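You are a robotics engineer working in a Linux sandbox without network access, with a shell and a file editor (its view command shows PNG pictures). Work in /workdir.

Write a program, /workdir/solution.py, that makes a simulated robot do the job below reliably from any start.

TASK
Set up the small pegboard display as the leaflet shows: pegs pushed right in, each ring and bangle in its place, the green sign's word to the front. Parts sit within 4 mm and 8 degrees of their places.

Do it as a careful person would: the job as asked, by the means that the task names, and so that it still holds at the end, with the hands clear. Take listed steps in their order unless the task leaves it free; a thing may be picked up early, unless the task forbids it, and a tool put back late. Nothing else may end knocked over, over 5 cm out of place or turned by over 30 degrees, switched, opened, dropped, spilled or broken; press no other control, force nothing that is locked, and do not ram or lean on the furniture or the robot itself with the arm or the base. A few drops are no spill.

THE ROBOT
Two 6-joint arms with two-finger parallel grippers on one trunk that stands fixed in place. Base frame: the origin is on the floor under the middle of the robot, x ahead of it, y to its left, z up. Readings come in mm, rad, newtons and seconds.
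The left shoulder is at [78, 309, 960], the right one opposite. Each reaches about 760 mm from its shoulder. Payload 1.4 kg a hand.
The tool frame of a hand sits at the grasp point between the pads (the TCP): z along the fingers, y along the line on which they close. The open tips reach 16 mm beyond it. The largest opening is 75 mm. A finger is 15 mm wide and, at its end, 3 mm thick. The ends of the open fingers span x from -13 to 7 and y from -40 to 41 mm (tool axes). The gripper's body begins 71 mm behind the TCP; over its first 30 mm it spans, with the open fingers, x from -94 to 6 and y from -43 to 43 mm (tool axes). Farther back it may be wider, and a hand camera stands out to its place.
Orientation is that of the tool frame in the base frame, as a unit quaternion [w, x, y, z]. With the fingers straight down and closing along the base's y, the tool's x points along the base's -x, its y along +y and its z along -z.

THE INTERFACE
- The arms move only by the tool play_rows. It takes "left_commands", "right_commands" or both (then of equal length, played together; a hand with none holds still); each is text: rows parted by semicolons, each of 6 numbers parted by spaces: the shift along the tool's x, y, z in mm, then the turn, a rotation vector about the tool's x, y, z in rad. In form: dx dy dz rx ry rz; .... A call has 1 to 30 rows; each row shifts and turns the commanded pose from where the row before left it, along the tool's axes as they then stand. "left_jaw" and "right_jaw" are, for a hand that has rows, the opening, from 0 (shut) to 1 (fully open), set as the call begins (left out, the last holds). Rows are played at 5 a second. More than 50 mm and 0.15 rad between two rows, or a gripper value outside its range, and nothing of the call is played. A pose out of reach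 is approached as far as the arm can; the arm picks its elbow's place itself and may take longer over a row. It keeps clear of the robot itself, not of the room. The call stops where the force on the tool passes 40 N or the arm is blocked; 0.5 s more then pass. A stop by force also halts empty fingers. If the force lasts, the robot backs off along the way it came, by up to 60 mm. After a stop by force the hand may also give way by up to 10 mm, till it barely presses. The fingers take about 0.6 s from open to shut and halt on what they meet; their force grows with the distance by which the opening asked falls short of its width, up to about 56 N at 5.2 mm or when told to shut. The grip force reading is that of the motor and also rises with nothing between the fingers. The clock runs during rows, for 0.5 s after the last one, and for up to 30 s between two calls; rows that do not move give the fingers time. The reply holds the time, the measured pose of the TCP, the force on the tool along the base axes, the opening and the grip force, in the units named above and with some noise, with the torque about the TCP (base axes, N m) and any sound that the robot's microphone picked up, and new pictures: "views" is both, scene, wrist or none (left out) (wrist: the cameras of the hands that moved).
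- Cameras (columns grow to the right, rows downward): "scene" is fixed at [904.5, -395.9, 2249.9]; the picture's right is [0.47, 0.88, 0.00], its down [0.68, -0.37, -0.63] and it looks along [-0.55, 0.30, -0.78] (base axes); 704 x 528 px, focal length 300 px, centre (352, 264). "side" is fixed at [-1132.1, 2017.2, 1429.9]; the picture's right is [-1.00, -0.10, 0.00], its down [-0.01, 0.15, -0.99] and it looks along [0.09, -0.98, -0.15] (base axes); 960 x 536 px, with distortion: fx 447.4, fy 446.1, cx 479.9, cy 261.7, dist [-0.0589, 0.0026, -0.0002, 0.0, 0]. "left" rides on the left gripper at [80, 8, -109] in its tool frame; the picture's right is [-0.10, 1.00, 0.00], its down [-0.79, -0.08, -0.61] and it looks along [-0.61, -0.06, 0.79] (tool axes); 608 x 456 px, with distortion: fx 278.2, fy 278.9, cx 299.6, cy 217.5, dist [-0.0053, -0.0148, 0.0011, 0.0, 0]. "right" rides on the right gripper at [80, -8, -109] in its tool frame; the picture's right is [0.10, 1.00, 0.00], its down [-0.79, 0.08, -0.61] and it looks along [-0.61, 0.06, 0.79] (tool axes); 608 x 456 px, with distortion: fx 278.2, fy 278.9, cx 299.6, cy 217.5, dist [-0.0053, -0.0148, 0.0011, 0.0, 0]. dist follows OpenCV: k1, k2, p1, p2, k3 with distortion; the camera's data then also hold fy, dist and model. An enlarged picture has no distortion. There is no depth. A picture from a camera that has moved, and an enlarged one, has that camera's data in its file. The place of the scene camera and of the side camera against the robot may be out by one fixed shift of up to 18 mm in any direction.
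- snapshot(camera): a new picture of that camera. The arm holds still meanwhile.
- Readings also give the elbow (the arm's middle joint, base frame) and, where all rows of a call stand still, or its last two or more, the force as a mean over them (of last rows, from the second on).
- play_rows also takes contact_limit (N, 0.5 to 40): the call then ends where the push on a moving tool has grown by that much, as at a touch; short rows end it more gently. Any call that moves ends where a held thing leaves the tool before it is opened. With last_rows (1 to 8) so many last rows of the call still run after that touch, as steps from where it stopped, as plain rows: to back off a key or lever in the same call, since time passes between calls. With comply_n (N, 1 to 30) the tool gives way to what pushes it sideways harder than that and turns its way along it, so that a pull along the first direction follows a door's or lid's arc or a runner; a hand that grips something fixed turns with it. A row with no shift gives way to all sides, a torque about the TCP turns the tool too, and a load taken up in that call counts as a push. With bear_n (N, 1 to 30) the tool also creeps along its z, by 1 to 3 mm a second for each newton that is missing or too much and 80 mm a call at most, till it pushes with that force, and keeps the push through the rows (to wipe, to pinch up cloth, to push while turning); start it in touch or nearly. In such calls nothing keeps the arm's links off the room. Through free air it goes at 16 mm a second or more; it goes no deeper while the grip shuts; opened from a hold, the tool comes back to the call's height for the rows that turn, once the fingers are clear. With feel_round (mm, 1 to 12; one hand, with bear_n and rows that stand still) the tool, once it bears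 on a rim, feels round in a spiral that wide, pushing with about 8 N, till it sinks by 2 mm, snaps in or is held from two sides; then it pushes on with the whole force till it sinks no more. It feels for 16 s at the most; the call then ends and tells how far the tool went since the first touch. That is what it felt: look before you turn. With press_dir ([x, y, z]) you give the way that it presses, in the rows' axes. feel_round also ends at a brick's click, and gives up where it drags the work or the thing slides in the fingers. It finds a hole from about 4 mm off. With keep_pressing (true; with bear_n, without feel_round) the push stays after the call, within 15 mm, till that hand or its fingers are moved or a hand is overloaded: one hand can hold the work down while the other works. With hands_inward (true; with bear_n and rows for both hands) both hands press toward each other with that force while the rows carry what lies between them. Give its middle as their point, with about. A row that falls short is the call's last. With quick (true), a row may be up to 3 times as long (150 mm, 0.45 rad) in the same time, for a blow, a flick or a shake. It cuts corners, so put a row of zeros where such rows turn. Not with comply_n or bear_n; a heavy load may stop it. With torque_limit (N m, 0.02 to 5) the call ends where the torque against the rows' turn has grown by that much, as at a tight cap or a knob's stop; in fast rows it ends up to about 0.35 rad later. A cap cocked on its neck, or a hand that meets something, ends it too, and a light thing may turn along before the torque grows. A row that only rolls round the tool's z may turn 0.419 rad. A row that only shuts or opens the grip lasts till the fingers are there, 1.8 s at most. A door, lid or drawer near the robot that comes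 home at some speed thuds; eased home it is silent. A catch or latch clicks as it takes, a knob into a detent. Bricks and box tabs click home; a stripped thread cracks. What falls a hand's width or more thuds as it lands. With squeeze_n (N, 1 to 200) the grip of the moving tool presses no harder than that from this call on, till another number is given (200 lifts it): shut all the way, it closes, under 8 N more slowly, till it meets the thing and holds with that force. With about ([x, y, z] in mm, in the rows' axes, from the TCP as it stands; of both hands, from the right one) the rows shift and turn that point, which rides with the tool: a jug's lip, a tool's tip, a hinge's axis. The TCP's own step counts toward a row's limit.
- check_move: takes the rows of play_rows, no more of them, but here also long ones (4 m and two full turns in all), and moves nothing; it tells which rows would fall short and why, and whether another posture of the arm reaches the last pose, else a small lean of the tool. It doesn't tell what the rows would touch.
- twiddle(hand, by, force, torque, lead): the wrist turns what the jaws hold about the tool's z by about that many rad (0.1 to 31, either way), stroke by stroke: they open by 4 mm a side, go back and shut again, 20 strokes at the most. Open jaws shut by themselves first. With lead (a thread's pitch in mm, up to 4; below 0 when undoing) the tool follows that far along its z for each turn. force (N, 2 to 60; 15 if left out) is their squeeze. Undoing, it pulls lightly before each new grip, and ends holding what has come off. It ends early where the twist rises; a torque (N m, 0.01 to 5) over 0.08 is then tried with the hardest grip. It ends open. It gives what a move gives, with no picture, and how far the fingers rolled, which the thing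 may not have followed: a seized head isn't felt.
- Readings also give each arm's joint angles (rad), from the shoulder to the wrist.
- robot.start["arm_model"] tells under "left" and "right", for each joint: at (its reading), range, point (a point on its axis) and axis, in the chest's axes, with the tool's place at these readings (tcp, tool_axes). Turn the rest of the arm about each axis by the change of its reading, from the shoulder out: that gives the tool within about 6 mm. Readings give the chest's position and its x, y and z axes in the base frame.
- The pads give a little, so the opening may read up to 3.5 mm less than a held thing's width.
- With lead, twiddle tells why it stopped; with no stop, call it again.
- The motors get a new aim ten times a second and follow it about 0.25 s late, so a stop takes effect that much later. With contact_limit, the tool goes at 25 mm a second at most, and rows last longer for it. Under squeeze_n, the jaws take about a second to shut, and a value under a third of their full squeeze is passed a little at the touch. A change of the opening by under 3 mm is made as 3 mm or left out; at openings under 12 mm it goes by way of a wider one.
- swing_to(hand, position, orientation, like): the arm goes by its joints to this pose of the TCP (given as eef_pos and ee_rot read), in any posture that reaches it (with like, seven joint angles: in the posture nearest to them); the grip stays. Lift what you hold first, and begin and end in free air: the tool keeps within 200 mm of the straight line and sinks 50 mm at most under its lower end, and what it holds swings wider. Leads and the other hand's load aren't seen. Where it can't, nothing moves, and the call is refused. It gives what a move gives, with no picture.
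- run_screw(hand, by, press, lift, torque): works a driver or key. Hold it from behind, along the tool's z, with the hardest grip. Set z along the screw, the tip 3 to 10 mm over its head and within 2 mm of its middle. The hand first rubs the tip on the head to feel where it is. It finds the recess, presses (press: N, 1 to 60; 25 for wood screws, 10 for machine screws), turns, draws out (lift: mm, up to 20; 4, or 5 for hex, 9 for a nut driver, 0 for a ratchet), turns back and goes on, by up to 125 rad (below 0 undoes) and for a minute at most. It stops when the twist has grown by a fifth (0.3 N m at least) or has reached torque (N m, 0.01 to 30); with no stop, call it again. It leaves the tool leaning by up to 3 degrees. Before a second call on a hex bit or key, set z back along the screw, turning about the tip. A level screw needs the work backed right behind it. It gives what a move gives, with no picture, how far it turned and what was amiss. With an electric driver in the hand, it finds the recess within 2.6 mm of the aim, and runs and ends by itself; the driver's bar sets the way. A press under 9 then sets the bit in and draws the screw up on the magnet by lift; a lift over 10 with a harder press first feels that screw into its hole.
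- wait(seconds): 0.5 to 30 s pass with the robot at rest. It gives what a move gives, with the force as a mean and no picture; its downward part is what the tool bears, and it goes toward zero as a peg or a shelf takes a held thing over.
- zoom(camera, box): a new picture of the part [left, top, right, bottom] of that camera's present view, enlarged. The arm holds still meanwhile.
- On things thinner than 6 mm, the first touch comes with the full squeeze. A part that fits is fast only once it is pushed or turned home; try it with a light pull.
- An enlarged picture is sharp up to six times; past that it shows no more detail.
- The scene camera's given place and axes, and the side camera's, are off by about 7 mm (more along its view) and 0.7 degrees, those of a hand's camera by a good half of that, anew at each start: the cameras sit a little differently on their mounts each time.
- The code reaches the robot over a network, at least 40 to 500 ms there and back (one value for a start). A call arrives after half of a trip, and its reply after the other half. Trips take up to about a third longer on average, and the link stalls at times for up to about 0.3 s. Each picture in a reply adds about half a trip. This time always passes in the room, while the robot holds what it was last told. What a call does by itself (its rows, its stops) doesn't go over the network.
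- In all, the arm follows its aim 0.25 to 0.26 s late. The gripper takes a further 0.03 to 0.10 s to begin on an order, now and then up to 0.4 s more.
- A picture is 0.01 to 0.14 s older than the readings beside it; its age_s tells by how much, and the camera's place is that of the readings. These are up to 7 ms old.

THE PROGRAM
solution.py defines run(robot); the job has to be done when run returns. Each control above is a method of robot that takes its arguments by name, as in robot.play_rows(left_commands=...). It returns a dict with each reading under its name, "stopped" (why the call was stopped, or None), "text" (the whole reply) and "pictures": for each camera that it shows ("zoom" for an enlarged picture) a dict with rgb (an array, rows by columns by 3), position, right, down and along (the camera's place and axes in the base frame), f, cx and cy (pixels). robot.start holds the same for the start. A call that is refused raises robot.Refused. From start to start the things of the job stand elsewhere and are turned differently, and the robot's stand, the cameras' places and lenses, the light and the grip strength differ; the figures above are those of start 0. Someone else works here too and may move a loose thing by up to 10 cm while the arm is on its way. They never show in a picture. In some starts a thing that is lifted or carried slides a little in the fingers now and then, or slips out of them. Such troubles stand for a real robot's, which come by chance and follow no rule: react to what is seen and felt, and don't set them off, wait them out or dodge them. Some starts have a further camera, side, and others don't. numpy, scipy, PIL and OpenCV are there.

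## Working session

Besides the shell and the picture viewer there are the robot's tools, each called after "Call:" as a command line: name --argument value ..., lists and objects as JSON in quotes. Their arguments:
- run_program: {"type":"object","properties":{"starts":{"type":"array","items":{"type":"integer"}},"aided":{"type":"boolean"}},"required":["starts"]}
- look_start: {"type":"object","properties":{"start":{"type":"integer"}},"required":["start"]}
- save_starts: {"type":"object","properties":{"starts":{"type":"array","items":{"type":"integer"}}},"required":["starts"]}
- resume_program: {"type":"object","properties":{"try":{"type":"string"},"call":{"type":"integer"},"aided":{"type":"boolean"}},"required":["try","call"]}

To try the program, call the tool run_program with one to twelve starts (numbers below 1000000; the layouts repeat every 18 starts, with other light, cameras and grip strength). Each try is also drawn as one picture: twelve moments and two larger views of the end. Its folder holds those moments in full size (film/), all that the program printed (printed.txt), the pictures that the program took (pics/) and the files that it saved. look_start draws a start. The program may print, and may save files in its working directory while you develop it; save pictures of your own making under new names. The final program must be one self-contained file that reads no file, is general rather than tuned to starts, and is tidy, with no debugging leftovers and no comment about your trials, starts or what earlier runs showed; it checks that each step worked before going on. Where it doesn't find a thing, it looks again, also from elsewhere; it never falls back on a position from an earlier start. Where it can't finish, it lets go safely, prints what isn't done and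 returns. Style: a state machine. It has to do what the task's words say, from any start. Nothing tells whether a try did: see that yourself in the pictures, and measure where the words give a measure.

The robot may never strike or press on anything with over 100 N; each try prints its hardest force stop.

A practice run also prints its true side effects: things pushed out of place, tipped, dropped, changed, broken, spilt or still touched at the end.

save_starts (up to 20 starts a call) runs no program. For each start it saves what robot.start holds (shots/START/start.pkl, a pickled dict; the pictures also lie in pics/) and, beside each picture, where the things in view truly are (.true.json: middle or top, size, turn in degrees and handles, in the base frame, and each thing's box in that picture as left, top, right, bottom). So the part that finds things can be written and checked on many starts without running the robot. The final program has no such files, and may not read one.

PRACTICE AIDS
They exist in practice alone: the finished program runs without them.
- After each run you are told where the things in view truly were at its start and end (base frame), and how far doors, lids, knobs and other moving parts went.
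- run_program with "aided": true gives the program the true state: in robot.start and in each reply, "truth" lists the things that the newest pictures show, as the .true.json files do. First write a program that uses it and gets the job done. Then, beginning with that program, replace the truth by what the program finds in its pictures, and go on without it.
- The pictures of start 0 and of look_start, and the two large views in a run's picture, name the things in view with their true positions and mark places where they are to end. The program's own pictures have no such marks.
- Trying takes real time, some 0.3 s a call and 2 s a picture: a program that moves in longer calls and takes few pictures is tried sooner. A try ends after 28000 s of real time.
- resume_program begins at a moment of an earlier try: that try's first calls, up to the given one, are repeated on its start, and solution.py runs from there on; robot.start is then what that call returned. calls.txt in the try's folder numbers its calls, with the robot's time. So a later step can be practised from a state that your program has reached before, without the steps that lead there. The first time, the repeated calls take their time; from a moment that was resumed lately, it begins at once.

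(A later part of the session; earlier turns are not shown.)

```bash
cd /workdir; cat dev/plan.py | tail -n +341
```

```text
        free = np.minimum(giver.clearance(postures[order], solids, first.opening, load),
                          taker.clearance(q[:, order], solids, second.opening, load[:0]).min(0))
        a, r = arm_balls(giver.base, postures[order], mine)
        b, s = arm_balls(taker.base, q[0, order], theirs)
        free = np.minimum(free, np.minimum(ball_gap(a[:, :10], r[:10], b, s), ball_gap(a, r, b[:, :10], s[:10])) - 15)
        if np.any(free > 22):
            k = order[np.argmax(free > 22)]
            best = (cost[k], postures[k], like)
    return best


# ---------------------------------------------------------------- planning a transfer

def ringing(bench, arms, cone, poses, solids):
    """Cost of putting its ring on a cone that stands at each of some poses."""
    ring, costs = bench.things[bench.things.index(cone) - 1], []
    station = Station([T @ RING_PLACE @ ring.likes(30) for T in poses], [45 * UP])
    for arm in arms:
        fetching = min(rate(arm, GRIPS["ring"], Station(ring.pose @ ring.likes(30), [20 * UP]), []).min(), 3)
        costs.append(rate(arm, GRIPS["ring"], station, solids).min(0).reshape(len(poses), -1).min(1) + fetching / 2)
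    return np.min(costs, 0)


class Transfer:
    """Ways to bring a thing to a station: directly, from hand to hand, or by setting it down in between.

    The solids are those of the moment; later are those that will be there when it goes on from a rest."""

    def __init__(self, bench, arms, thing, goal, later=None, ease=0.0):
        self.bench, self.arms, self.thing, self.goal, self.ease = bench, arms, thing, goal, ease
        self.solids = bench.solids(thing)
        self.later = self.solids if later is None else later
        self.known = {}

    def placing(self, arm, grips):
        return np.where([[g.places] for g in grips], rate(arm, grips, self.goal, self.later, self.ease), np.inf)

    def handing(self, arm, grip):
        """The best handover to a grip that places the thing: cost, the giver's posture, the taker's grip, its like."""
        seconds = [g for g in GRIPS[self.thing.family] if not g.picks]
        if arm not in self.known:
            self.known[arm] = self.placing(arm.other, seconds).min(1) + self.wear(arm.other, seconds) if seconds else []
        costs, best = self.known[arm], (np.inf, None, None, None)
        for k in np.argsort(costs):
            if costs[k] + 1.5 < best[0]:
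                cost, posture, like = meeting(arm, grip, seconds[k], self.thing, self.later)
                if cost + costs[k] < best[0]:
                    best = (cost + costs[k], posture, seconds[k], like)
        return best

    def wear(self, arm, grips):
        """Grips that have been tried on the thing give way to others."""
        return np.array([0.5 * self.thing.tried[arm, grip] for grip in grips])

    def onward(self, arm, grips, spent):
        """Cost of finishing from each grip without setting the thing down; hopeless ones are left out."""
        costs = self.placing(arm, grips).min(1)
        for k in np.argsort(spent):
            if np.isinf(costs[k]) and spent[k] + 3 < np.min(spent + costs):
                costs[k] = self.handing(arm, grips[k])[0] + 1
        return costs

    def going_on(self, poses):
        """Cost of taking the thing up from each of some poses on the bench and mounting it."""
        thing, bench = self.thing, self.bench
        stations = [lying(thing, T) for T in poses]
        station = Station([s.poses for s in stations], stations[0].way, stations[0].hovers)
        grips = [g for g in GRIPS[thing.family] if g.picks and (g.places or thing.kind != "cone")]
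        costs = np.full(len(poses), np.inf)
        for arm in self.arms:
            picks = rate(arm, grips, station, self.later).reshape(len(grips), len(poses), -1).min(2)
            costs = np.minimum(costs, (picks + np.minimum(self.onward(arm, grips, picks.min(1)), 12)[:, None]).min(0))
        if thing.kind == "cone" and len(bench.riders(thing)) == 1:
            costs += ringing(bench, self.arms, thing, poses, self.later)
        return costs

    def rests(self, keep_out=None):
        """A station of free places to set the thing down, each with the cost of going on from there."""
        spots = free_spots(self.thing, self.solids + self.later + (keep_out or []), self.bench.foot.pose)
        if not spots:
            raise Trouble("there is no free place for the %s" % self.thing.kind)
        stations = [lying(self.thing, T) for T in spots]
        costs = np.repeat(np.minimum(self.going_on(spots), 20), len(stations[0].poses))
        return Station([s.poses for s in stations], stations[0].way, stations[0].hovers, costs)

    def can_take(self):
        start, grips = source(self.bench, self.thing)
        return any(np.isfinite(rate(arm, grips, start, self.solids, self.ease).min()) for arm in self.arms)

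    def pick(self, rests=None):
        """The best first grip: cost, arm, grip and the number of the thing's pose; toward rests if they are given."""
        (start, grips), best = source(self.bench, self.thing), (np.inf, None, None, None)
        for arm in self.arms:
            picks = rate(arm, grips, start, self.solids, self.ease)
            spent = picks.min(1) + self.wear(arm, grips)
            if np.isinf(spent.min()) or any(t.holder is arm for t in self.bench.things):
                continue
            costs = spent + (self.onward(arm, grips, spent) if rests is None else rate(arm, grips, rests, self.solids).min(1))
            k = int(np.argmin(costs))
            if costs[k] < best[0]:
                best = (costs[k], arm, grips[k], int(picks[k].argmin()))
        return best


def free_spots(thing, solids, foot):
    """Poses on the free mat, spread over the part of the bench that the arms reach."""
    way, height = KINDS[thing.kind][3][0]
    height = 9.0 if thing.kind == "peg" else height
    yaws = {"sign": (90, 65, 115, 0, 180), "shelf": (90, 45, 135, 0), "peg": (0,)}.get(thing.kind, (0,))
    grid = ground(230, 720, -460, 480, 14.0, TABLE + height).reshape(-1, 3)
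    spots = []
    for yaw in yaws:
        balls = thing.balls(turn("z", yaw) @ way)
        free = least_distance(grid[:, None] + balls[:, :3], balls[:, 3], solids)
        ahead = Box(foot @ shift(x=-160), (110, 130, 100)).distance(grid) < 0
        cost = np.where(free > 9, 40 / np.maximum(free, 1) + ahead + np.linalg.norm(grid - thing.pose[:3, 3], axis=1) / 500, np.inf)
        for _ in range(40 // len(yaws)):
            k = int(np.argmin(cost))
            if np.isinf(cost[k]):
                break
            spots.append(moved(turn("z", yaw) @ way, grid[k]))
            cost[np.linalg.norm(grid - grid[k], axis=1) < 40] = np.inf
    return spots


# ---------------------------------------------------------------- where the foot has to stand

RIM = np.array([(x, y, 0) for x in np.linspace(-62.5, 62.5, 9) for y in np.linspace(-150, 150, 21)
                if abs(x) > 62 or abs(y) > 149])
# How far the foot may give way while the board is worked into its slot.
DRIFT = shift(-11, 8) @ turn("z", 1.5)
# The cost of moving a thing aside, and the cost of taking it up from which on it counts as shut in.
BOTHER, SHUT_IN = {"sign": 2.5, "shelf": 2.0, "peg": 5.0}, 3.5


def spot_of(T):
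    return np.array([T[0, 3], T[1, 3], yaw_of(T)])


def standing(spots):
    """Poses of the foot at spots (x, y, yaw in degrees)."""
    x, y, a = np.moveaxis(np.asarray(spots, float), -1, 0)
    c, s, o = np.cos(np.radians(a)), np.sin(np.radians(a)), 0 * a
    return np.stack([c, -s, o, x, s, c, o, y, o, o, o + 1, o + TABLE + 17, o, o, o, o + 1], -1).reshape(a.shape + (4, 4))


def spot_gap(a, b):
    return np.r_[b[:2] - a[:2], (b[2] - a[2] + 180) % 360 - 180]


def sweep(a, b):
    """Spots on the straight way from a to b, both included."""
    way = spot_gap(a, b)
    return a + np.linspace(0, way, int(max(np.linalg.norm(way[:2]) / 8, abs(way[2]) / 3)) + 2)


def display(bench, F):
    """The things in the leaflet's order, each with its place when the foot stands at F."""
    B = F @ SEAT
    return ([(bench.board, B)] + [(peg, B @ peg_place(hole)) for peg, hole in zip(bench.all("peg"), PEG_HOLES)]
            + [(bench.shelf, B @ SHELF_PLACE)]
            + [(cone, B @ SHELF_PLACE @ T) for cone, T in zip(bench.all("cone"), RECESSES)]
            + [(t, B @ bangle_place(t.kind)) for t in bench.all("bangle")] + [(bench.sign, B @ SIGN_PLACE)])


def board_grips(bench, arm):
    """The grips by which the board can be lifted from its rack."""
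    costs = rate(arm, GRIPS["board"], lying(bench.board), []).min(1)
    return [g for g, cost in zip(GRIPS["board"], costs) if np.isfinite(cost)]


def later(bench, feet, thing, gone=()):
    """The solids that will be there when a thing's turn comes, for some poses that the foot may then have."""
    earlier = bench.things[:bench.things.index(thing)]
    mounted = [(t, T) for F in feet for t, T in [(bench.foot, F)] + display(bench, F) if t in earlier]
    return [s for t, T in mounted for s in t.solids(T)] + bench.solids(thing, *earlier, *gone)


def taking(bench, arms, F, thing, gone=()):
    """Cost of taking a thing up when its turn comes, if the board is put into the foot at F."""
    solids = later(bench, [F, F @ DRIFT], thing, gone)
    return min(rate(arm, source(bench, thing)[1], lying(thing), solids).min() for arm in arms)


def awkwardness(bench, arms, F, gone=()):
    """Cost of building the display with the foot at F: for the parts that are hard to mount and those it shuts in."""
    total, loose = 0.0, bench.things[2:]
    hard = [bench.board, bench.shelf, *bench.all("cone"), bench.all("bangle")[-1], bench.sign]
    for thing in hard[::-1]:
        grips = board_grips(bench, arms[0]) if thing is bench.board else [g for g in GRIPS[thing.family] if g.places]
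        costs = []
        for S in [F] if thing is bench.board else [F, F @ DRIFT]:
            station, solids = destination(thing, dict(display(bench, S))[thing], S @ SEAT), later(bench, [S], thing, loose)
            costs.append(min(rate(arm, grips, station, solids).min() for arm in arms))
        total += max(costs) * (1.0 if thing in (bench.board, bench.sign) else 0.6)
        if np.isinf(total):
            return total
    for thing in loose:
        if thing not in gone and Box(F, FOOT.half).distance(thing.pose[:3, 3]) < 130:
            total += BOTHER.get(thing.kind, 1.2) * np.clip((taking(bench, arms, F, thing, gone) - 1.5) / (SHUT_IN - 1.5), 0, 1)
    return total


def reach_costs(bench, arms, spots):
    """For many spots of the foot: how near sign, board, cone and shelf are to the limits of the arms' reach."""
    total = np.zeros(len(spots))
    for thing, T, grips, users in ((bench.sign, SEAT @ SIGN_PLACE, GRIPS["sign"], arms[:1]),
                                   (bench.board, SEAT, board_grips(bench, arms[0]), arms[:1]),
                                   (bench.all("cone")[0], SEAT @ SHELF_PLACE @ RECESSES[1], GRIPS["cone"][:2], arms[:1]),
                                   (bench.shelf, SEAT @ SHELF_PLACE, [g for g in GRIPS["shelf"] if g.places], arms)):
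        station, left = destination(thing, T, SEAT), np.isfinite(total)
        tools = station.poses[None] @ np.array([g.pose for g in grips])[:, None]
        stops = standing(spots[left])[:, None, None, None] @ station.stops(tools)[[0, 1, -2, -1]]
        costs = []
        for arm in users:
            q = arm.solve(stops)
            room = slack(q - arm.offset).min(1) - 0.04
            cost = 0.12 / np.abs(room) + stretch(q[:, 0]) + station.costs + np.array([[g.cost] for g in grips])
            costs.append(np.where(room > 0, cost, np.inf).min((1, 2), initial=np.inf))
        total[left] += np.min(costs, 0)
    return total


def in_the_way(bench, gaps, margin, gone=()):
    """Cost of clearing each of many ways of the foot, and which ways each thing blocks.

    gaps tells the distances of the ways from a list of solids."""
    fixed = gaps([bench.rack, bench.cradle] + bench.clutter[:1] + bench.board.solids())
    cost = np.where(fixed > margin - 4, 6 / np.maximum(fixed, 1), np.inf)
    blockers = {}
    for thing in bench.things[2:]:
        if thing not in gone:
            gap = gaps(thing.solids())
            blockers[thing] = gap < margin
            cost += np.where(gap < margin, BOTHER.get(thing.kind, 1.2), 0.3 * (gap < 20))
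    return cost, blockers


def rim_gaps(ways):
    """Gives the least distances from some solids that the foot has on each of some ways of spots."""
    T = standing(ways)
    points = (RIM @ np.swapaxes(T[..., :3, :3], -1, -2) + T[..., None, :3, 3] - 11 * UP).reshape(len(ways), -1, 3)
    return lambda solids: least_distance(points, np.zeros(points.shape[1]), solids)


def slide_gaps(start, goals):
    return rim_gaps(start + (goals - start)[:, None] * np.linspace(0.15, 1, 7)[:, None])


def turning_place(bench, here):
    """The best spot for turning the foot round, and the things that are in the way of that."""
    spots = np.array([(x, y, here[2]) for x in np.arange(500, 680, 6.0) for y in here[1] + np.arange(-150, 151, 10.0)])
    middles, slides = standing(spots)[:, None, :3, 3] - 11 * UP, slide_gaps(here, spots)

    def gaps(solids):
        return np.minimum(slides(solids), np.min([s.distance(middles)[:, 0] for s in solids], 0) - np.hypot(62.5, 150))

    cost, blockers = in_the_way(bench, gaps, 12)
    cost += np.linalg.norm(spots[:, :2] - here[:2], axis=1) / 150 + np.abs(spots[:, 0] - 560) / 60
    k = int(np.argmin(cost))
    if np.isinf(cost[k]):
        raise Trouble("there is no room to turn the foot round")
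    return spots[k], [t for t in blockers if blockers[t][k]]


def foot_plan(bench, arms, reluctance):
    """The spots through which to slide the foot; none if that gains less than the reluctance."""
    start = spot_of(bench.foot.pose)
    corners, gone = [], []
    if abs(start[2]) > 75:
        centre, gone = turning_place(bench, start)
        start = np.r_[centre[:2], 24.0]
        corners = [centre, start]
    goals = np.array([(x, y, a) for x in np.arange(476, 680, 8.0) for y in start[1] + np.arange(-135, 136, 15.0)
                      for a in np.arange(-4, 45, 4.0)])
    reach = reach_costs(bench, arms, goals)
    goals, reach = goals[np.isfinite(reach)], reach[np.isfinite(reach)]
    cost, blockers = in_the_way(bench, slide_gaps(start, goals), 10, gone)
    cost += np.linalg.norm((goals - start) / [150, 150, 60], axis=1)
    best, promise = (np.inf if corners else awkwardness(bench, arms, bench.foot.pose) - reluctance, []), cost + reach
    for _ in range(45):
        if np.isinf(promise.min(initial=np.inf)):
            break
        k = int(np.argmin(promise))
        moved_off = gone + [t for t in blockers if blockers[t][k]]
        total = cost[k] + awkwardness(bench, arms, standing(goals[k]), moved_off)
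        best = min(best, (total, corners + [goals[k]]), key=lambda b: b[0])
        # The next trials go elsewhere, the more so the worse this one is.
        nearness = np.exp(-np.sum(((goals - goals[k]) / [14, 28, 6]) ** 2, 1))
        promise += nearness * (0.3 + (min(total - best[0], 3) if np.isfinite(total) else 3))
        promise[k] = np.inf
    if np.isinf(best[0]):
        raise Trouble("there is no place for the foot at which the arms reach all of the display")
    return best[1]


def stroke(bench, arms, way):
    """The arm and grip that slide the foot farthest along a way of spots, and how many of the spots that takes."""
    solids, grips, feet = bench.solids(bench.foot), GRIPS["foot"], standing(way)
    best = (np.inf, None, None, 0)
    for arm in [a for a in arms if not any(t.holder is a for t in bench.things)]:
        starts = rate(arm, grips, Station(feet[0], [0 * UP]), solids)[:, 0]
        for grip, cost in zip(grips, starts):
            if np.isinf(cost):
                continue
            tools = feet @ grip.pose
            q = arm.solve(np.array([tools, shift(z=26) @ tools, shift(z=58) @ tools]))
            room = arm.room(q).min(0)
            good = (room > 0.04) & (arm.clearance(q, solids, grip.opening).min(0) > 4)
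            good[1:] &= np.abs(np.diff(q[0], axis=0)).max(1) < 0.25
            n = int(np.argmin(np.r_[good, False]))
            if n > 1:
                cost += 0.08 / room[:n].min() + (2 + 5 * (1 - n / len(way))) * (n < len(way))
                best = min(best, (cost, arm, grip, n), key=lambda b: b[0])
    return best[1:]
```

```bash
cd /workdir; cat dev/act.py
```

```text
from plan import *
#BEGIN


# ---------------------------------------------------------------- looking

# How freely a mounted thing may shift (mm) along and turn (degrees) about the display's axes.
PLAY = {"board": (3, 3, 1, 0.3, 1.5, 1), "peg": (4, 0.3, 0.3, 0.1, 1.2, 0.8), "shelf": (3, 0.7, 0.7, 0.5, 2, 1),
        "cone": (2, 2, 0.7, 2, 2, 0.1), "ring": (0.7, 0.7, 2.5, 4, 4, 0.1), "bangle": (4, 1, 0.7, 0.1, 3, 5),
        "sign": (0.7, 4, 1.5, 1.5, 2, 0.5)}


class Lost(Trouble):
    """A thing is not where it was thought to be."""

    def __init__(self, thing):
        super().__init__("the %s is not where it was" % thing.kind)
        self.thing = thing


def around(thing, margin):
    return apply(thing.pose, CORNERS * (thing.shape.half + margin))


def picture(arm, points=None):
    """A picture from the hand at rest, enlarged round some points if they are given."""
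    arm.rest(2)
    if points is not None:
        wide = View(arm, arm.robot.start["pictures"][arm.name])
        pixels = np.clip(wide.project(points), 0, wide.size)
        half = np.clip(np.max(np.ptp(pixels, axis=0) / wide.size), 1 / 6, 1) * wide.size / 2
        middle = np.clip((pixels.min(0) + pixels.max(0)) / 2, half, wide.size - half)
        if half[0] < 0.42 * wide.size[0]:
            box = [int(v) for v in np.r_[middle - half, middle + half]]
            return View(arm, arm.robot.zoom(camera=arm.name, box=box)["pictures"]["zoom"])
    return View(arm, arm.robot.snapshot(camera=arm.name)["pictures"][arm.name])


def looseness(bench, thing, viewer, reach):
    """How freely a thing may shift (mm) and turn (degrees) along and about the axes of a frame, and that frame."""
    if thing.holder:
        play = {"peg": (1.2, 0.6, 1.2, 2.5, 5, 0.1), "bangle": (2, 0.8, 2, 4, 2.5, 1.5)}.get(thing.family, (2, 0.8, 2, 1.5, 2.5, 1.5))
        return play if thing.holder is viewer else (2, 2, 2, 1.5, 1.5, 1.5), thing.holder.pose @ shift(z=8)
    if thing.carrier is None:
        return resting_play(thing.kind, thing.pose, reach)
    pivot = apply(thing.pose, {"board": (0, 0, -105), "peg": (0, 0, 28)}.get(thing.family, (0, 0, 0)))
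    scale = max(reach / 9, 1) ** np.array([1, 1, 0, 0, 0, 1]) if thing is bench.board else 1
    return np.multiply(PLAY[thing.family], scale), pose(bench.foot.pose[:3, :3], pivot)


def sight(bench, thing, views, reach=6.0):
    """Refits a thing where it is thought to be; tells whether the pictures bear it out, or None if it is hidden."""
    ringed = thing.kind == "cone" and len(bench.riders(thing)) > 1
    T, screens = thing.pose, bench.screens(*bench.riders(thing) if ringed else [thing], size=0)
    play, frame = looseness(bench, thing, views[0].arm, reach)

    def variants(S):
        """Other poses to start from: long things also fit fairly well when slid along, a held peg may have swivelled
        between the pads, a cone may stand on the rim of its recess, and holes are found only from close by."""
        if thing.kind == "peg":
            swivels = [frame @ turn("y", a) @ inv(frame) @ T for a in (-16, -8, 8, 16) if thing.holder]
            return swivels + [S @ shift(z=z) for z in (-5, 5)]
        if thing.kind == "cone" and thing.carrier is bench.shelf:
            return [T @ shift(z=-22) @ turn(axis, a) @ shift(z=24) for axis in "xy" for a in (-9, 9)]
        if thing.carrier is bench.foot:
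            ticks = 7 * np.arange(-(reach // 7), reach // 7 + 1)
            return [T @ shift(x, y) for x in ticks for y in ticks]
        slides = (-30, -20, -10, 10, 20, 30) if thing.carrier is None else (-6, 6) * (thing.kind == "sign")
        return [S @ shift(y=y) for y in slides if thing.shape.half[1] > 60]

    found = careful_fit(*((RINGED, None) if ringed else (thing.shape, thing.colour)), T, views, play, reach, screens, frame, variants)
    if found.seen < 24:
        return None
    if found.merit < 0.5 or (found.support < 0.45 and found.edges < (0.65 if thing.holder else 0.75)):
        return False
    if thing.holder is views[0].arm and thing.kind != "peg":
        # A part that is half hidden is measured worse than it was in free air.
        thing.seen = max(thing.seen, found.seen)
        if found.seen < 0.8 * thing.seen and np.linalg.norm(found.pose[:3, 3] - T[:3, 3]) < 4:
            return True
    if thing.carrier is bench.foot:
        bench.foot.put(standing(spot_of(found.pose @ inv(SEAT))))
    thing.put(found.pose, thing.carrier)
    return True


def track(bench, thing, views):
    """Sights a thing, and widens the search as long as the pictures speak against it."""
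    for reach in (6.0, 14.0, 22.0)[:3 if thing.shape.half.max() > 100 else 2]:
        shows = sight(bench, thing, views, reach)
        if shows is not False:
            break
    return shows


def relocate(bench, thing, views, area):
    """Searches an area of the bench for a thing that has been moved; tells whether it was found."""
    others = [t.pose[:3, 3] for t in bench.all(thing.family) if t is not thing and t.kind == thing.kind]
    screens = bench.screens(*bench.riders(thing))
    for found in find(thing.kind, views, area, len(others) + 1, screens):
        T = found.pose
        if found.support > 0.65 and found.seen > 40 and all(np.linalg.norm(T[:3, 3] - p) > 15 for p in others):
            if thing.kind == "sign":
                T = faced(T, views, screens)
            if thing.carrier is bench.foot:
                T = max(T @ thing.likes(), key=lambda S: S[:3, 0] @ thing.pose[:3, 0])
                bench.foot.put(standing(spot_of(T @ inv(SEAT))))
            thing.put(T, bench.foot if thing.carrier is bench.foot else None)
            return True
    return False


def vantage(arm, point, direction, distance, solids, screens):
    """A posture from which the hand's camera sees a point from about a direction and a distance."""
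    random = np.random.default_rng(2)
    n = 4000
    back = unit(unit(np.array(direction, float)) + random.normal(0, 0.3, (n, 3)))
    away = distance * random.uniform(0.8, 1.4, n)
    across = unit(np.cross(back, random.normal(0, 1, (n, 3))))
    cameras = np.tile(np.eye(4), (n, 1, 1))
    cameras[:, :3] = np.stack([across, np.cross(-back, across), -back, point + away[:, None] * back], -1)
    q = arm.solve(cameras @ turn("x", -20) @ inv(arm.mount))
    cost = np.sum((back - unit(np.array(direction, float))) ** 2, 1) * 8 + np.log(away / distance) ** 2 * 6 + 0.1 * np.abs(q[:, 5])
    order = np.array([k for k in np.argsort(cost) if arm.room(q[k]) > 0.08][:300], int)
    if len(order):
        order = order[(arm.clearance(q[order], solids) > 24) & (arm.apart(q[order]) > 40)]
    for k in order:
        if not hidden(cameras[k, :3, 3], point[None], screens)[0]:
            return q[k]
    return None


# ---------------------------------------------------------------- handling

FRICTION = 0.42
WEIGHTS = {"foot": 7.5, "board": 5.7, "shelf": 0.65, "sign": 0.9, "bangle": 0.2}


def holds(arm, grip):
    return grip.width - 4.5 < arm.gap < grip.width + 3


def attach(bench, thing, T, arm, grip):
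    """Notes that an arm has taken a thing which lay at T; the pads have centred it."""
    local = inv(arm.pose) @ T
    local[1, 3] -= apply(local, grip.pose[:3, 3])[1]
    thing.put(arm.pose @ local, arm)
    thing.grip, thing.seen = grip, 0
    thing.tried[arm, grip] += 1
    bear(bench, thing)


def bear(bench, thing):
    """Has the arm allow for the bulk and the weight of what it holds."""
    arm = thing.holder
    arm.load = np.vstack([rider.balls(inv(arm.pose) @ rider.pose) for rider in bench.riders(thing)])
    arm.forces = {"weight": (thing.local[:3, 3], WEIGHTS.get(thing.family, 0.1) * UP)}


def unload(arm):
    arm.load, arm.forces = np.zeros((0, 4)), {}


def move(arm, goal, step=15.0, **options):
    """Moves straight to a pose; a stop on the way is a trouble."""
    if not arm.line(goal, step, **options) or arm.short_of(goal):
        raise Trouble("the %s arm was held up" % arm.name)


def yield_to(arm, goal, step=4.0):
    """Aims at a pose without leading the joints, so that what the hand touches can guide it."""
    if not arm.send(arm.spaced([arm.aim(arm.to_read(arm.solve(goal)))], step)):
        raise Trouble("the %s arm was stopped" % arm.name)


def close_in(arm, goal, by, tolerance=1.2):
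    """Brings the fingers exactly to a pose, coming from a shift of some millimetres."""
    move(arm, moved(goal, by), 10.0)
    arm.settle(goal, (0, 0, 10), tolerance, 25.0)


def tilted(thing, place, vertex, shift_by, about_x, about_y):
    """The tool pose with the held thing near its place, tilted about one of its vertices."""
    return place @ pose(p=np.add(vertex, shift_by)) @ turn("x", about_x) @ turn("y", about_y) @ pose(p=-vertex) @ inv(thing.local)


def seat_board(arm, board, place):
    """Puts one corner of the tilted board into the slot, against its corner, and then rights the board."""
    vertex = np.array([-9, 130, -117.5])
    tip, weight = apply(board.local, vertex), arm.forces["weight"]

    def at(x, y, depth, about_x, about_y):
        return tilted(board, place, vertex, (x, y, 28 - depth), -about_x, -about_y)

    move(arm, at(4, -5, -8, 3, 10))
    arm.settle(at(4, -5, -8, 3, 10), tip, 1.5, 100)
    move(arm, at(4, -5, 8, 3, 10), 3.0, learn=0)
    arm.forces["press"] = (tip, place[:3, :3] @ [-1.5, 1.5, -1.5])
    for step in ((8, 3, 10), (9, 3, 7), (11, 3, 4), (13, 3, 2), (14, 3, 0), (15, 2, 0), (17, 1, 0), (22, 0, 0), (30, 0, 0)):
        yield_to(arm, at(0, 0, *step))
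    arm.forces = {"weight": weight}
    yield_to(arm, at(0, 0, 40, 0, 0))
    arm.forces = {"press": (np.zeros(3), -12 * UP)}
    arm.rest()


def seat_sign(arm, sign, place):
    """Lays the front lip of the tilted sign against the board's face and then rights the sign."""
    side = np.sign(inv(sign.local)[1, 3] - 100 * inv(sign.local)[1, 2] + 1e-6)
    vertex = np.array([-9.8, 70 * side, -22.3])
    tip = apply(sign.local, vertex)

    def at(x, depth, about_x, about_y):
        return tilted(sign, place, vertex, (x, 0, 14 - depth), -about_x * side, -about_y)

    move(arm, at(-3, -4, 2, 10))
    arm.settle(at(-3, -4, 2, 10), tip, 0.8, 70)
    move(arm, at(-3, 5, 2, 10), 3.0, learn=0)
    move(arm, at(2.5, 5.5, 2, 10), 3.0, learn=0)
    for step in ((2.5, 6.5, 2, 6), (2.5, 7.5, 2, 2), (2.5, 8, 2, 0), (2, 9, 1, 0), (1.5, 11, 0, 0), (0.8, 13, 0, 0)):
        move(arm, at(*step), 3.0, learn=0)


def give(bench, peg):
    """How far the board may lean back at the height of a peg before it stands firm."""
    return 2.0 + 0.03 * (peg.pose[2, 3] - bench.foot.pose[2, 3])


def sunk(peg, view, place):
    """How deep a peg is in its hole, told by how much of its thin end shows against the board."""
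    near, z = unit(apply(inv(peg.pose), view.eye) * [1, 1, 0]), np.arange(23.5, 38.6, 0.5)
    lines = [apply(peg.pose, 4.9 * near + z[:, None] * UP), apply(peg.pose, 7 * near + (z[:, None] - 22) * UP),
             apply(place, circle(21.5 * UP, *np.eye(3)[:2], 15.0, len(z))[0])]
    end, body, board = tint(view.sample(view.blurred(0.5), np.array(lines))) * [0.3, 1, 1]
    showing = np.linalg.norm(end - np.median(board, 0), axis=1) - np.linalg.norm(end - np.median(body, 0), axis=1)
    return 38.8 - z[np.cumsum(np.r_[0, showing[:-1]]).argmax()]


def wiggle(arm, point, start, end, across, sway, phase=0.0, rows=28):
    """Goes from one pose to another while the wrist sways a point of the tool to all sides in the plane of two axes."""
    n = np.arange(1, rows + 1)
    heading, size = phase + np.pi * n / rows, sway * np.sin(np.pi * n / 3.5)
    path = arm.solve(np.array([moved(end, max(0, 1 - 1.4 * k / rows) * (start - end)[:3, 3]) for k in n]))
    levers = across @ jacobian(arm.base, arm.q, apply(arm.pose, point))[:3, 3:5]
    path[:, 3:5] += np.c_[np.cos(heading), np.sin(heading)] * size[:, None] @ np.linalg.pinv(levers, 0.15).T
    if not arm.send(arm.lead(path)[0][1::2]):
        raise Trouble("the %s arm was stopped" % arm.name)


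def seat_peg(bench, arm, peg, place):
    """Rubs the peg's tip lightly on the hole and works it in; after a miss it backs off and aims anew.

    place() gives the peg's present place. Positions are those of the tip, from the mouth of the hole."""
    def at(position):
        return place() @ pose(p=position - 17.3 * UP) @ inv(peg.local)

    def tip():
        return apply(peg.local, (0, 0, 38.8))

    def look():
        view = picture(arm, apply(peg.pose, CORNERS * [60, 60, 42] + [0, 0, 10]))
        if not holds(arm, peg.grip):
            raise Lost(peg)
        if not track(bench, bench.board, [view]):
            raise Lost(bench.board)
        sight(bench, peg, [view], 4.0)
        return view, apply(inv(place()) @ arm.pose, tip()) - 21.5 * UP

    # One camera tells the distance along its line of sight least well; a touch shows where the face seems to be.
    face, drift = -0.9, np.zeros(3)
    for attempt in range(7):
        move(arm, at(-5 * UP), 6.0, learn=0)
        ray = 21.5 * UP - apply(inv(place()), look()[0].eye)
        mouth = face * ray / ray[2]
        arm.settle(at(mouth - 1.5 * UP), tip(), 0.7, 20.0, tries=7)
        start, reached, stalls = mouth - drift, 0.0, 0
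        arm.forces["press"] = (tip(), 1.0 * place()[:3, 2])
        while stalls < (3 if reached else 1):
            end = start + UP * (min(6.5, 17.5 - reached) if reached else give(bench, peg) / 2)
            wiggle(arm, tip(), at(start), at(end), place()[:3, :2].T, 3.3 + 0.3 * attempt + stalls, 0.9 * (attempt + stalls))
            view, start = look()
            depth = sunk(peg, view, place())
            if min(depth, start[2] + 1.5) > 12:
                return
            stalls, reached = (0, depth) if depth > max(reached + 1, 2.9) else (stalls + 1, reached)
        del arm.forces["press"]
        move(arm, moved(arm.pose, -(reached + 4) * place()[:3, 2]), 3.0, learn=0)
        if not reached:
            face = (face + np.clip(start[2], -2.5, 1.5)) / 2
            drift = np.clip(0.5 * drift + 0.3 * (start - mouth), -2, 2) * [1, 1, 0]
    raise Trouble("a peg does not find its hole")


def press_peg(bench, arm, peg, place, extra):
    """Pushes a peg right in with the tips of the shut fingers, which sway so that it does not bind."""
    axis, R, tip = place[:3, 2], arm.pose[:3, :3], np.array([5.0, 0, 16])
    home = pose(R, apply(place, (0, 0, -39)) - 1.5 * UP - R @ tip)
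    clear = moved(home, (min((inv(place) @ peg.pose)[2, 3], 0) - 3.5) * axis)
    move(arm, moved(clear, -7 * axis))
    arm.grip(0, rows=4)
    arm.settle(clear, tip, 1.0, 10.0)
    wiggle(arm, tip, clear, moved(home, (0.6 * give(bench, peg) + extra) * axis), place[:3, :2].T, 1.5, rows=21)


def lower(arm, thing, place, heights=(4.0, 0.0), push=0.0):
    """Brings the held thing down to its place, centring it at each of some heights, and pushes it on (N)."""
    goal, middle = place @ inv(thing.local), thing.local[:3, 3]
    move(arm, moved(goal, (heights[0] + 2) * UP), 6.0)
    for height in heights:
        miss = arm.settle(moved(goal, height * UP), middle, 0.7, 30.0, np.diag([1, 1, 0.6]), 12 if height > 0 else 3)
        if miss > (2.5 if height > 0 else 4.0):
            raise Trouble("the %s does not come down to its place" % thing.kind)
    if push:
        arm.forces["press"] = (middle, -push * UP)
        arm.rest(3)


def drag(arm, foot, grip, way):
    """Slides the pinched foot along a way of spots. The arm bears part of its weight and makes up for the friction."""
    soles, ahead, aim = CORNERS[::2] * [50, 135, 17], np.zeros(3), spot_of(foot.pose)
    local = inv(arm.pose) @ foot.pose
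    lift = 3.0 if abs(grip.pose[1, 3]) > 60 else 5.0
    shares = np.maximum(WEIGHTS["foot"] - lift * (1 + soles[:, 1] * grip.pose[1, 3] / 135 ** 2), 0) / 4
    for spot in list(way[4:-2:4]) + [way[-1]] * 3:
        headings = unit(apply(standing(spot), soles) - apply(foot.pose, soles))
        arm.forces = dict(enumerate(zip(apply(local, soles), FRICTION * shares[:, None] * headings)))
        arm.forces["weight"] = (np.array([0, 0, 12.0]), lift * UP)
        path = arm.solve(standing(sweep(aim, spot + ahead)[1:]) @ inv(local))
        if arm.room(path).min() < -0.02 or not arm.follow(path, 6.0, learn=0):
            return
        aim = spot + ahead
        foot.put(standing(spot_of(arm.pose @ local)))
        lag = spot_gap(spot_of(foot.pose), spot)
        if not holds(arm, grip) or np.any(np.abs(lag) > [35, 35, 14]):
            return
        if np.all(spot == way[-1]) and np.all(np.abs(lag) < [3, 4, 1.2]):
            return
        ahead = np.clip(ahead + 0.8 * lag, [-20, -20, -10], [20, 20, 10])
```

```bash
cd /workdir; head -330 dev/job.py
```

```text
from act import *
from collections import Counter
from contextlib import suppress
from enum import Enum, auto
#BEGIN


# ---------------------------------------------------------------- the job

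SURVEY = {
    "right": [[-0.34, -0.23, 2.52, 0.54, 0.75, 1.67], [0.59, 0.58, 1.29, 0.74, 1.14, 1.46],
              [1.01, 0.34, 1.33, 1.12, 1.49, 0.37], [0.29, 0.54, 1.17, 1.2, 1.81, -0.19],
              [0.88, 0.69, 0.84, 1.11, 1.96, -1.36], [0.56, 0.32, 1.38, 1.26, 2.06, -1.69],
              [1.35, -0.16, 2.02, 1.26, 2.31, -1.6], [1.34, -0.8, 2.34, 0.92, 2.13, -1.59],
              [1.1, 0.21, 2.22, 0.79, 2.3, -1.15], [1.24, 0.33, 2.3, -0.3, 2.42, -1.72],
              [0.72, 0.09, 2.54, -0.3, 2.03, -1.58], [0.4, -0.3, 2.2, 0.6, 1.57, 0.0]],
    "left": [[0.39, -0.24, 2.05, 0.85, 2.32, -1.57], [0.22, 0.09, 1.68, 1.29, 2.26, -1.71],
             [-0.62, 0.72, 0.9, 0.99, 1.86, -1.77], [-0.85, 0.55, 1.0, 1.27, 1.69, 0.12],
             [-0.16, 0.28, 1.16, 1.33, 1.53, 0.3], [-1.4, 0.34, 1.31, 1.33, 1.03, 1.41],
             [-0.87, 0.57, 1.12, 0.8, 1.27, 1.72], [-1.3, 0.21, 1.67, 1.27, 0.93, 1.53],
             [-1.12, 0.48, 2.11, -0.05, 0.72, 1.59], [-1.4, 0.1, 2.35, -0.2, 1.0, 1.3],
             [-1.32, -0.5, 2.25, 1.13, 0.77, 1.6], [-0.7, -0.5, 2.0, 0.9, 1.57, 0.0]]}
# Until the bench has been seen, the arms keep out of where low things, the board and the leaflet may stand.
UNSEEN = [Box(shift(665, 0, 750), (535, 1000, 50)), Box(shift(515, 325, 845), (315, 175, 145)),
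          Box(shift(885, 0, 840), (315, 1000, 140))]
PATIENCE = 8
# For things that are lowered into place: the heights (mm) at which they are centred, and the push (N) that seats them.
DESCENTS = {"shelf": ((6, 1.5, -1), 0), "ring": ((20, 13, 6.5, 1.5), 3.5), "cone": ((7, 2.5, -0.5), 1), "bangle": ((3, 0), 0)}


def parked(arm):
    return np.array([0.6 * arm.sign, -0.6, 1.9, 1.2, np.pi / 2, 0])


class Goal:
    """Where a thing is to go: its final pose on another thing, or a pose at which it rests on the bench."""

    def __init__(self, thing, host, local):
        self.thing, self.host, self.local, self.final = thing, host, local, host is not None
        self.placed, self.done, self.picks, self.misses = False, False, 0, 0

    @property
    def place(self):
        return self.local if self.host is None else self.host.pose @ self.local

    def station(self, board):
        return destination(self.thing, self.place, board) if self.final else lying(self.thing, self.place)

    def misfit(self):
        """Distance (mm) and angle (degrees) of the thing from its place."""
        off = inv(self.place) @ self.thing.pose
        if isinstance(self.thing.shape, Turned):
            angle = np.degrees(np.arccos(min(abs(off[2, 2]) if self.thing.shape.bore else off[2, 2], 1)))
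        else:
            angle = min(np.degrees(np.linalg.norm(log((off @ like)[:3, :3]))) for like in self.thing.likes())
        return np.linalg.norm(off[:3, 3]), angle

    def sits(self, leniency):
        """Whether the thing is in its place; with a leniency of 1 the limits are nearly those of the task."""
        limits = np.array({"peg": (2.0, 6.5), "ring": (2.8, 4.0), "cone": (2.8, 4.5)}.get(self.thing.kind, (2.8, 6.5)))
        return bool(np.all(self.misfit() < limits + min(leniency, 1) * ((3.8, 7.8) - limits)))


def leaflet(bench):
    """The steps of the leaflet in their order."""
    board, cones, rings = bench.board, bench.all("cone"), bench.all("ring")
    return ([Goal(board, bench.foot, SEAT)]
            + [Goal(peg, board, peg_place(hole)) for peg, hole in zip(bench.all("peg"), PEG_HOLES)]
            + [Goal(bench.shelf, board, SHELF_PLACE)]
            + [goal for ring, cone, recess in zip(rings, cones, RECESSES)
               for goal in (Goal(ring, cone, RING_PLACE), Goal(cone, bench.shelf, recess))]
            + [Goal(bangle, board, bangle_place(bangle.kind)) for bangle in bench.all("bangle")]
            + [Goal(bench.sign, board, SIGN_PLACE)])


class State(Enum):
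    SURVEY = auto()
    PREPARE = auto()
    SLIDE = auto()
    CHOOSE = auto()
    PICK = auto()
    CARRY = auto()
    HAND_OVER = auto()
    PLACE = auto()
    PRESS = auto()
    CHECK = auto()
    RECOVER = auto()
    SEARCH = auto()
    INSPECT = auto()
    FINISH = auto()


class Job:
    """The state machine. Each state is the method of its name and returns the next state."""

    def __init__(self, robot):
        self.arms = left, right = [Arm(robot, "left"), Arm(robot, "right")]
        left.other, right.other = right, left
        self.bench, self.steps = None, []
        self.step = self.goal = self.like = self.meeting = self.viewer = self.trouble = self.missing = None
        self.corners, self.course, self.aside, self.prepared, self.inspected, self.slides = None, [], None, False, False, 0
        self.exits, self.troubles = {left: [], right: []}, Counter()

    def run(self, state=State.SURVEY):
        while state is not None:
            state = self.enter(state)

    def enter(self, state):
        try:
            return getattr(self, state.name.lower())()
        except Trouble as trouble:
            print("%s: %s" % (state.name.lower(), trouble))
            self.trouble = trouble
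            return None if state is State.FINISH else State.RECOVER

    # ------------------------------------------------------------ helpers of the states

    def withdraw(self, arm):
        """Backs out of a tight place by the way that was noted on coming in."""
        exits, self.exits[arm] = self.exits[arm], []
        for T in exits:
            move(arm, T)

    def park(self, arm):
        self.withdraw(arm)
        if np.abs(arm.q - parked(arm)).max() > 0.15:
            arm.go(parked(arm), self.bench.solids())

    def travel(self, arm, goal):
        """Takes an arm, with what it holds, by a free way to a pose or posture."""
        held = next((t for t in self.bench.things if t.holder is arm), None)
        self.withdraw(arm)
        if not any(t.holder is arm.other for t in self.bench.things):
            self.park(arm.other)
        upright = held.local[:3, 2] if held and (held.kind == "board" or len(self.bench.riders(held)) > 1) else None
        arm.go(goal, self.bench.solids(), 20.0 if held is self.bench.board else 35.0, upright=upright)

    def planned_board(self):
        """The pose that the board has or will have in the foot."""
        if self.bench.board.carrier is self.bench.foot:
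            return self.bench.board.pose
        return (standing(self.corners[-1]) if self.corners else self.bench.foot.pose) @ SEAT

    def step_of(self, thing):
        return next(step for step in self.steps if step.thing is thing)

    def transfer(self, ease=0.0):
        """The planner for the thing in turn; if that is only being moved aside, it plans ahead for its real turn."""
        bench, thing, B = self.bench, self.step.thing, self.planned_board()
        if self.aside is None:
            return Transfer(bench, self.arms, thing, self.step.station(B), ease=ease)
        F = B @ inv(SEAT)
        feet = [F] if bench.board.carrier is bench.foot else [F, F @ DRIFT]
        T = dict(display(bench, F)).get(thing, self.step.place)
        return Transfer(bench, self.arms, thing, destination(thing, T, B), later(bench, feet, thing), ease)

    def approach(self, arm, thing, grip, station, like):
        """Brings the open hand round a thing, looking at it on the way; tells whether it had stayed in its place."""
        self.withdraw(arm)
        arm.escape(self.bench.solids())
        arm.grip(grip.opening, rows=2)
        seen = thing is self.missing
        for hover in (1, 0):
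            before, stops = thing.pose, station().backed(station().poses[like] @ grip.pose)
            if hover:
                self.travel(arm, stops[hover])
            else:
                move(arm, stops[hover])
            self.exits[arm] = list(stops[1:])
            shows = sight(self.bench, thing, [picture(arm, around(thing, 40 if hover else 15))])
            seen = seen or shows
            if shows is False or not (hover or seen):
                raise Lost(thing)
            if np.linalg.norm(thing.pose[:3, 3] - before[:3, 3]) > 7:
                return False
        tool = station().poses[like] @ grip.pose
        self.exits[arm] = list(station().backed(tool))
        back = unit(self.exits[arm][0][:3, 3] - tool[:3, 3])
        if thing.kind == "foot":
            close_in(arm, moved(tool, 8 * back), 2 * back)
            move(arm, tool, 4.0, learn=0)
        else:
            close_in(arm, tool, 3 * back)
        return True

    def inspect_hand(self, thing):
        """Measures how a thing sits in the hand. The board is too near the hand's camera for that."""
        view = picture(thing.holder, around(thing, 10))
        if not holds(thing.holder, thing.grip):
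            raise Lost(thing)
        if thing is not self.bench.board:
            track(self.bench, thing, [view])
        bear(self.bench, thing)

    def view_from(self, point, direction, distance, screens):
        """Brings the camera of an empty hand to see a point from about a direction; returns that arm."""
        free = [arm for arm in self.arms if not any(t.holder is arm for t in self.bench.things)]
        for arm in sorted(free, key=lambda a: np.linalg.norm(a.base[:3, 3] - point - distance * unit(direction))):
            q = vantage(arm, point, direction, distance, self.bench.solids(), screens)
            if q is not None:
                self.travel(arm, q)
                return arm
        raise Trouble("no camera gets the view that is needed")

    def watcher(self, arm, goal):
        """The hand whose camera shows a thing at its place; the other hand is brought there if it is needed."""
        if not goal.final or goal.thing.kind not in ("board", "sign"):
            return arm
        point = apply(goal.place, (0, 0, -60) if goal.thing.kind == "board" else (0, 0, -30))
        direction = goal.place[:3, :3] @ (-1, 0.4 * arm.other.sign, 0.5 if goal.thing.kind == "board" else 0.1)
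        q = vantage(arm.other, point, direction, 290.0, self.bench.solids(), [])
        if q is None:
            raise Trouble("the other hand cannot see the %s" % goal.thing.kind)
        arm.other.go(q, self.bench.solids())
        return arm.other

    def observe(self, viewer, goal):
        """Measures a thing near its place and the thing that it goes on, both in one picture; tells whether it shows."""
        thing, host, bench = goal.thing, goal.host, self.bench
        points = np.vstack([around(thing, 8), apply(goal.place, CORNERS * (thing.shape.half + 8))])
        if host is bench.board:
            span = [9, 135, 90] if thing is bench.sign else [9, 55, 55]
            points = np.vstack([points, apply(host.pose, CORNERS * span + goal.local[:3, 3] * [0, 1, 1])])
        if host is bench.shelf:
            points = np.vstack([points, around(host, 4)])
        view = picture(viewer, points)
        if thing.holder and not holds(thing.holder, thing.grip):
            raise Lost(thing)
        for bearer in (bench.board, bench.shelf):
            if host in bench.riders(bearer)[1:]:
                sight(bench, bearer, [view])
        if host is not None and track(bench, host, [view]) is False:
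            raise Lost(host)
        shows = track(bench, thing, [view])
        if thing.holder:
            if shows is False:
                raise Lost(thing)
            bear(bench, thing)
        return shows

    # ------------------------------------------------------------ the states

    def survey(self):
        left, right = self.arms
        left.follow([left.q - [0, 0.3, 0, 0, 0, 0]])
        left.go(parked(left), UNSEEN)
        views = []
        for arm in (right, left):
            for q in SURVEY[arm.name]:
                arm.go(q, UNSEEN)
                views.append(picture(arm))
            arm.go(parked(arm), UNSEEN)
        calibrate(views)
        balance(views)
        self.bench = Bench([Thing(kind, T) for kind, T in inventory(views)], views)
        self.steps = leaflet(self.bench)
        for arm in self.arms:
            arm.postures = easy_postures(arm)
        return State.PREPARE

    def prepare(self):
        """Gets the foot to where the arms reach all of the display, and fetches what the display would shut in."""
        bench, here = self.bench, spot_of(self.bench.foot.pose)
        self.step, self.aside = self.steps[0], None
        if self.corners is None:
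            self.corners = foot_plan(bench, self.arms, 0.6 + 0.2 * self.slides)
        while self.corners and np.all(np.abs(spot_gap(here, self.corners[0])) < np.array([5, 7, 2]) * (1 + self.slides / 10)):
            self.corners.pop(0)
        self.course = [here]
        for corner in self.corners:
            self.course += list(sweep(self.course[-1], corner)[1:])
        blocked = in_the_way(bench, rim_gaps([self.course[2:]]), 8)[1] if len(self.course) > 2 else {}
        F, keep_out = standing(self.course[-1]), [Box(S, FOOT.half + 10) for S in standing(self.course[::-2])]
        for step in sorted(self.steps[1:], key=lambda s: not blocked.get(s.thing, False)):
            if blocked.get(step.thing) or (step.picks < 2 and taking(bench, self.arms, F, step.thing) > SHUT_IN):
                if Transfer(bench, self.arms, step.thing, None, ease=0.5).can_take():
                    self.step, self.aside = step, keep_out
                    return State.PICK
        self.prepared = not self.corners
        return State.CHOOSE if self.prepared else State.SLIDE

    def slide(self):
        bench, foot = self.bench, self.bench.foot
        self.slides += 1
        arm, grip, n = stroke(bench, self.arms, self.course)
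        corners, self.corners = self.corners, None
        if arm is None or self.slides > 3 * PATIENCE:
            raise Trouble("no hand can slide the foot")
        if self.approach(arm, foot, grip, lambda: Station(foot.pose, [0 * UP]), 0):
            arm.grip(0)
            if holds(arm, grip):
                drag(arm, foot, grip, self.course[:n])
            unload(arm)
            arm.grip(grip.opening)
            self.exits[arm] = [moved(arm.pose, d) for d in ABOVE]
            self.withdraw(arm)
            if not track(bench, foot, [picture(arm)]):
                raise Lost(foot)
            if np.all(np.abs(spot_gap(spot_of(foot.pose), self.course[n - 1])) < (15, 15, 8)):
                passed = [any(np.allclose(spot_gap(c, spot), 0) for spot in self.course[:n]) for c in corners[:-1]]
                self.corners = corners[sum(passed):]
        return State.PREPARE

    def choose(self):
        if not self.prepared:
            return State.PREPARE
        self.step, self.aside = next((s for s in self.steps if not s.done), None), None
        if self.step is not None and self.step.placed:
            return State.CHECK
        # Once the bangles hang, the parts under them are out of reach.
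        if not self.inspected and (self.step is None or self.step.thing is self.bench.all("bangle")[0]):
            return State.INSPECT
        if self.step is not None and self.step.thing.kind == "ring" and self.stands_badly(self.step.host):
            self.step, self.aside = self.step_of(self.step.host), []
        return State.FINISH if self.step is None else State.PICK

    def stands_badly(self, cone):
        """Whether a cone had better be moved before it gets its ring."""
        bench, step = self.bench, self.step_of(cone)
        if cone.carrier is not None or step.picks > 1:
            return False
        plan = Transfer(bench, self.arms, cone, step.station(bench.board.pose))
        cost = plan.going_on([cone.pose])[0]
        return cost > 5 and plan.pick(plan.rests())[0] < cost

    def pick(self):
        bench, thing, plan = self.bench, self.step.thing, self.transfer(min(self.troubles[self.step] / 2, 1))
        self.step.picks += 1
        if self.step.picks > 2 * PATIENCE:
            return State.FINISH
```

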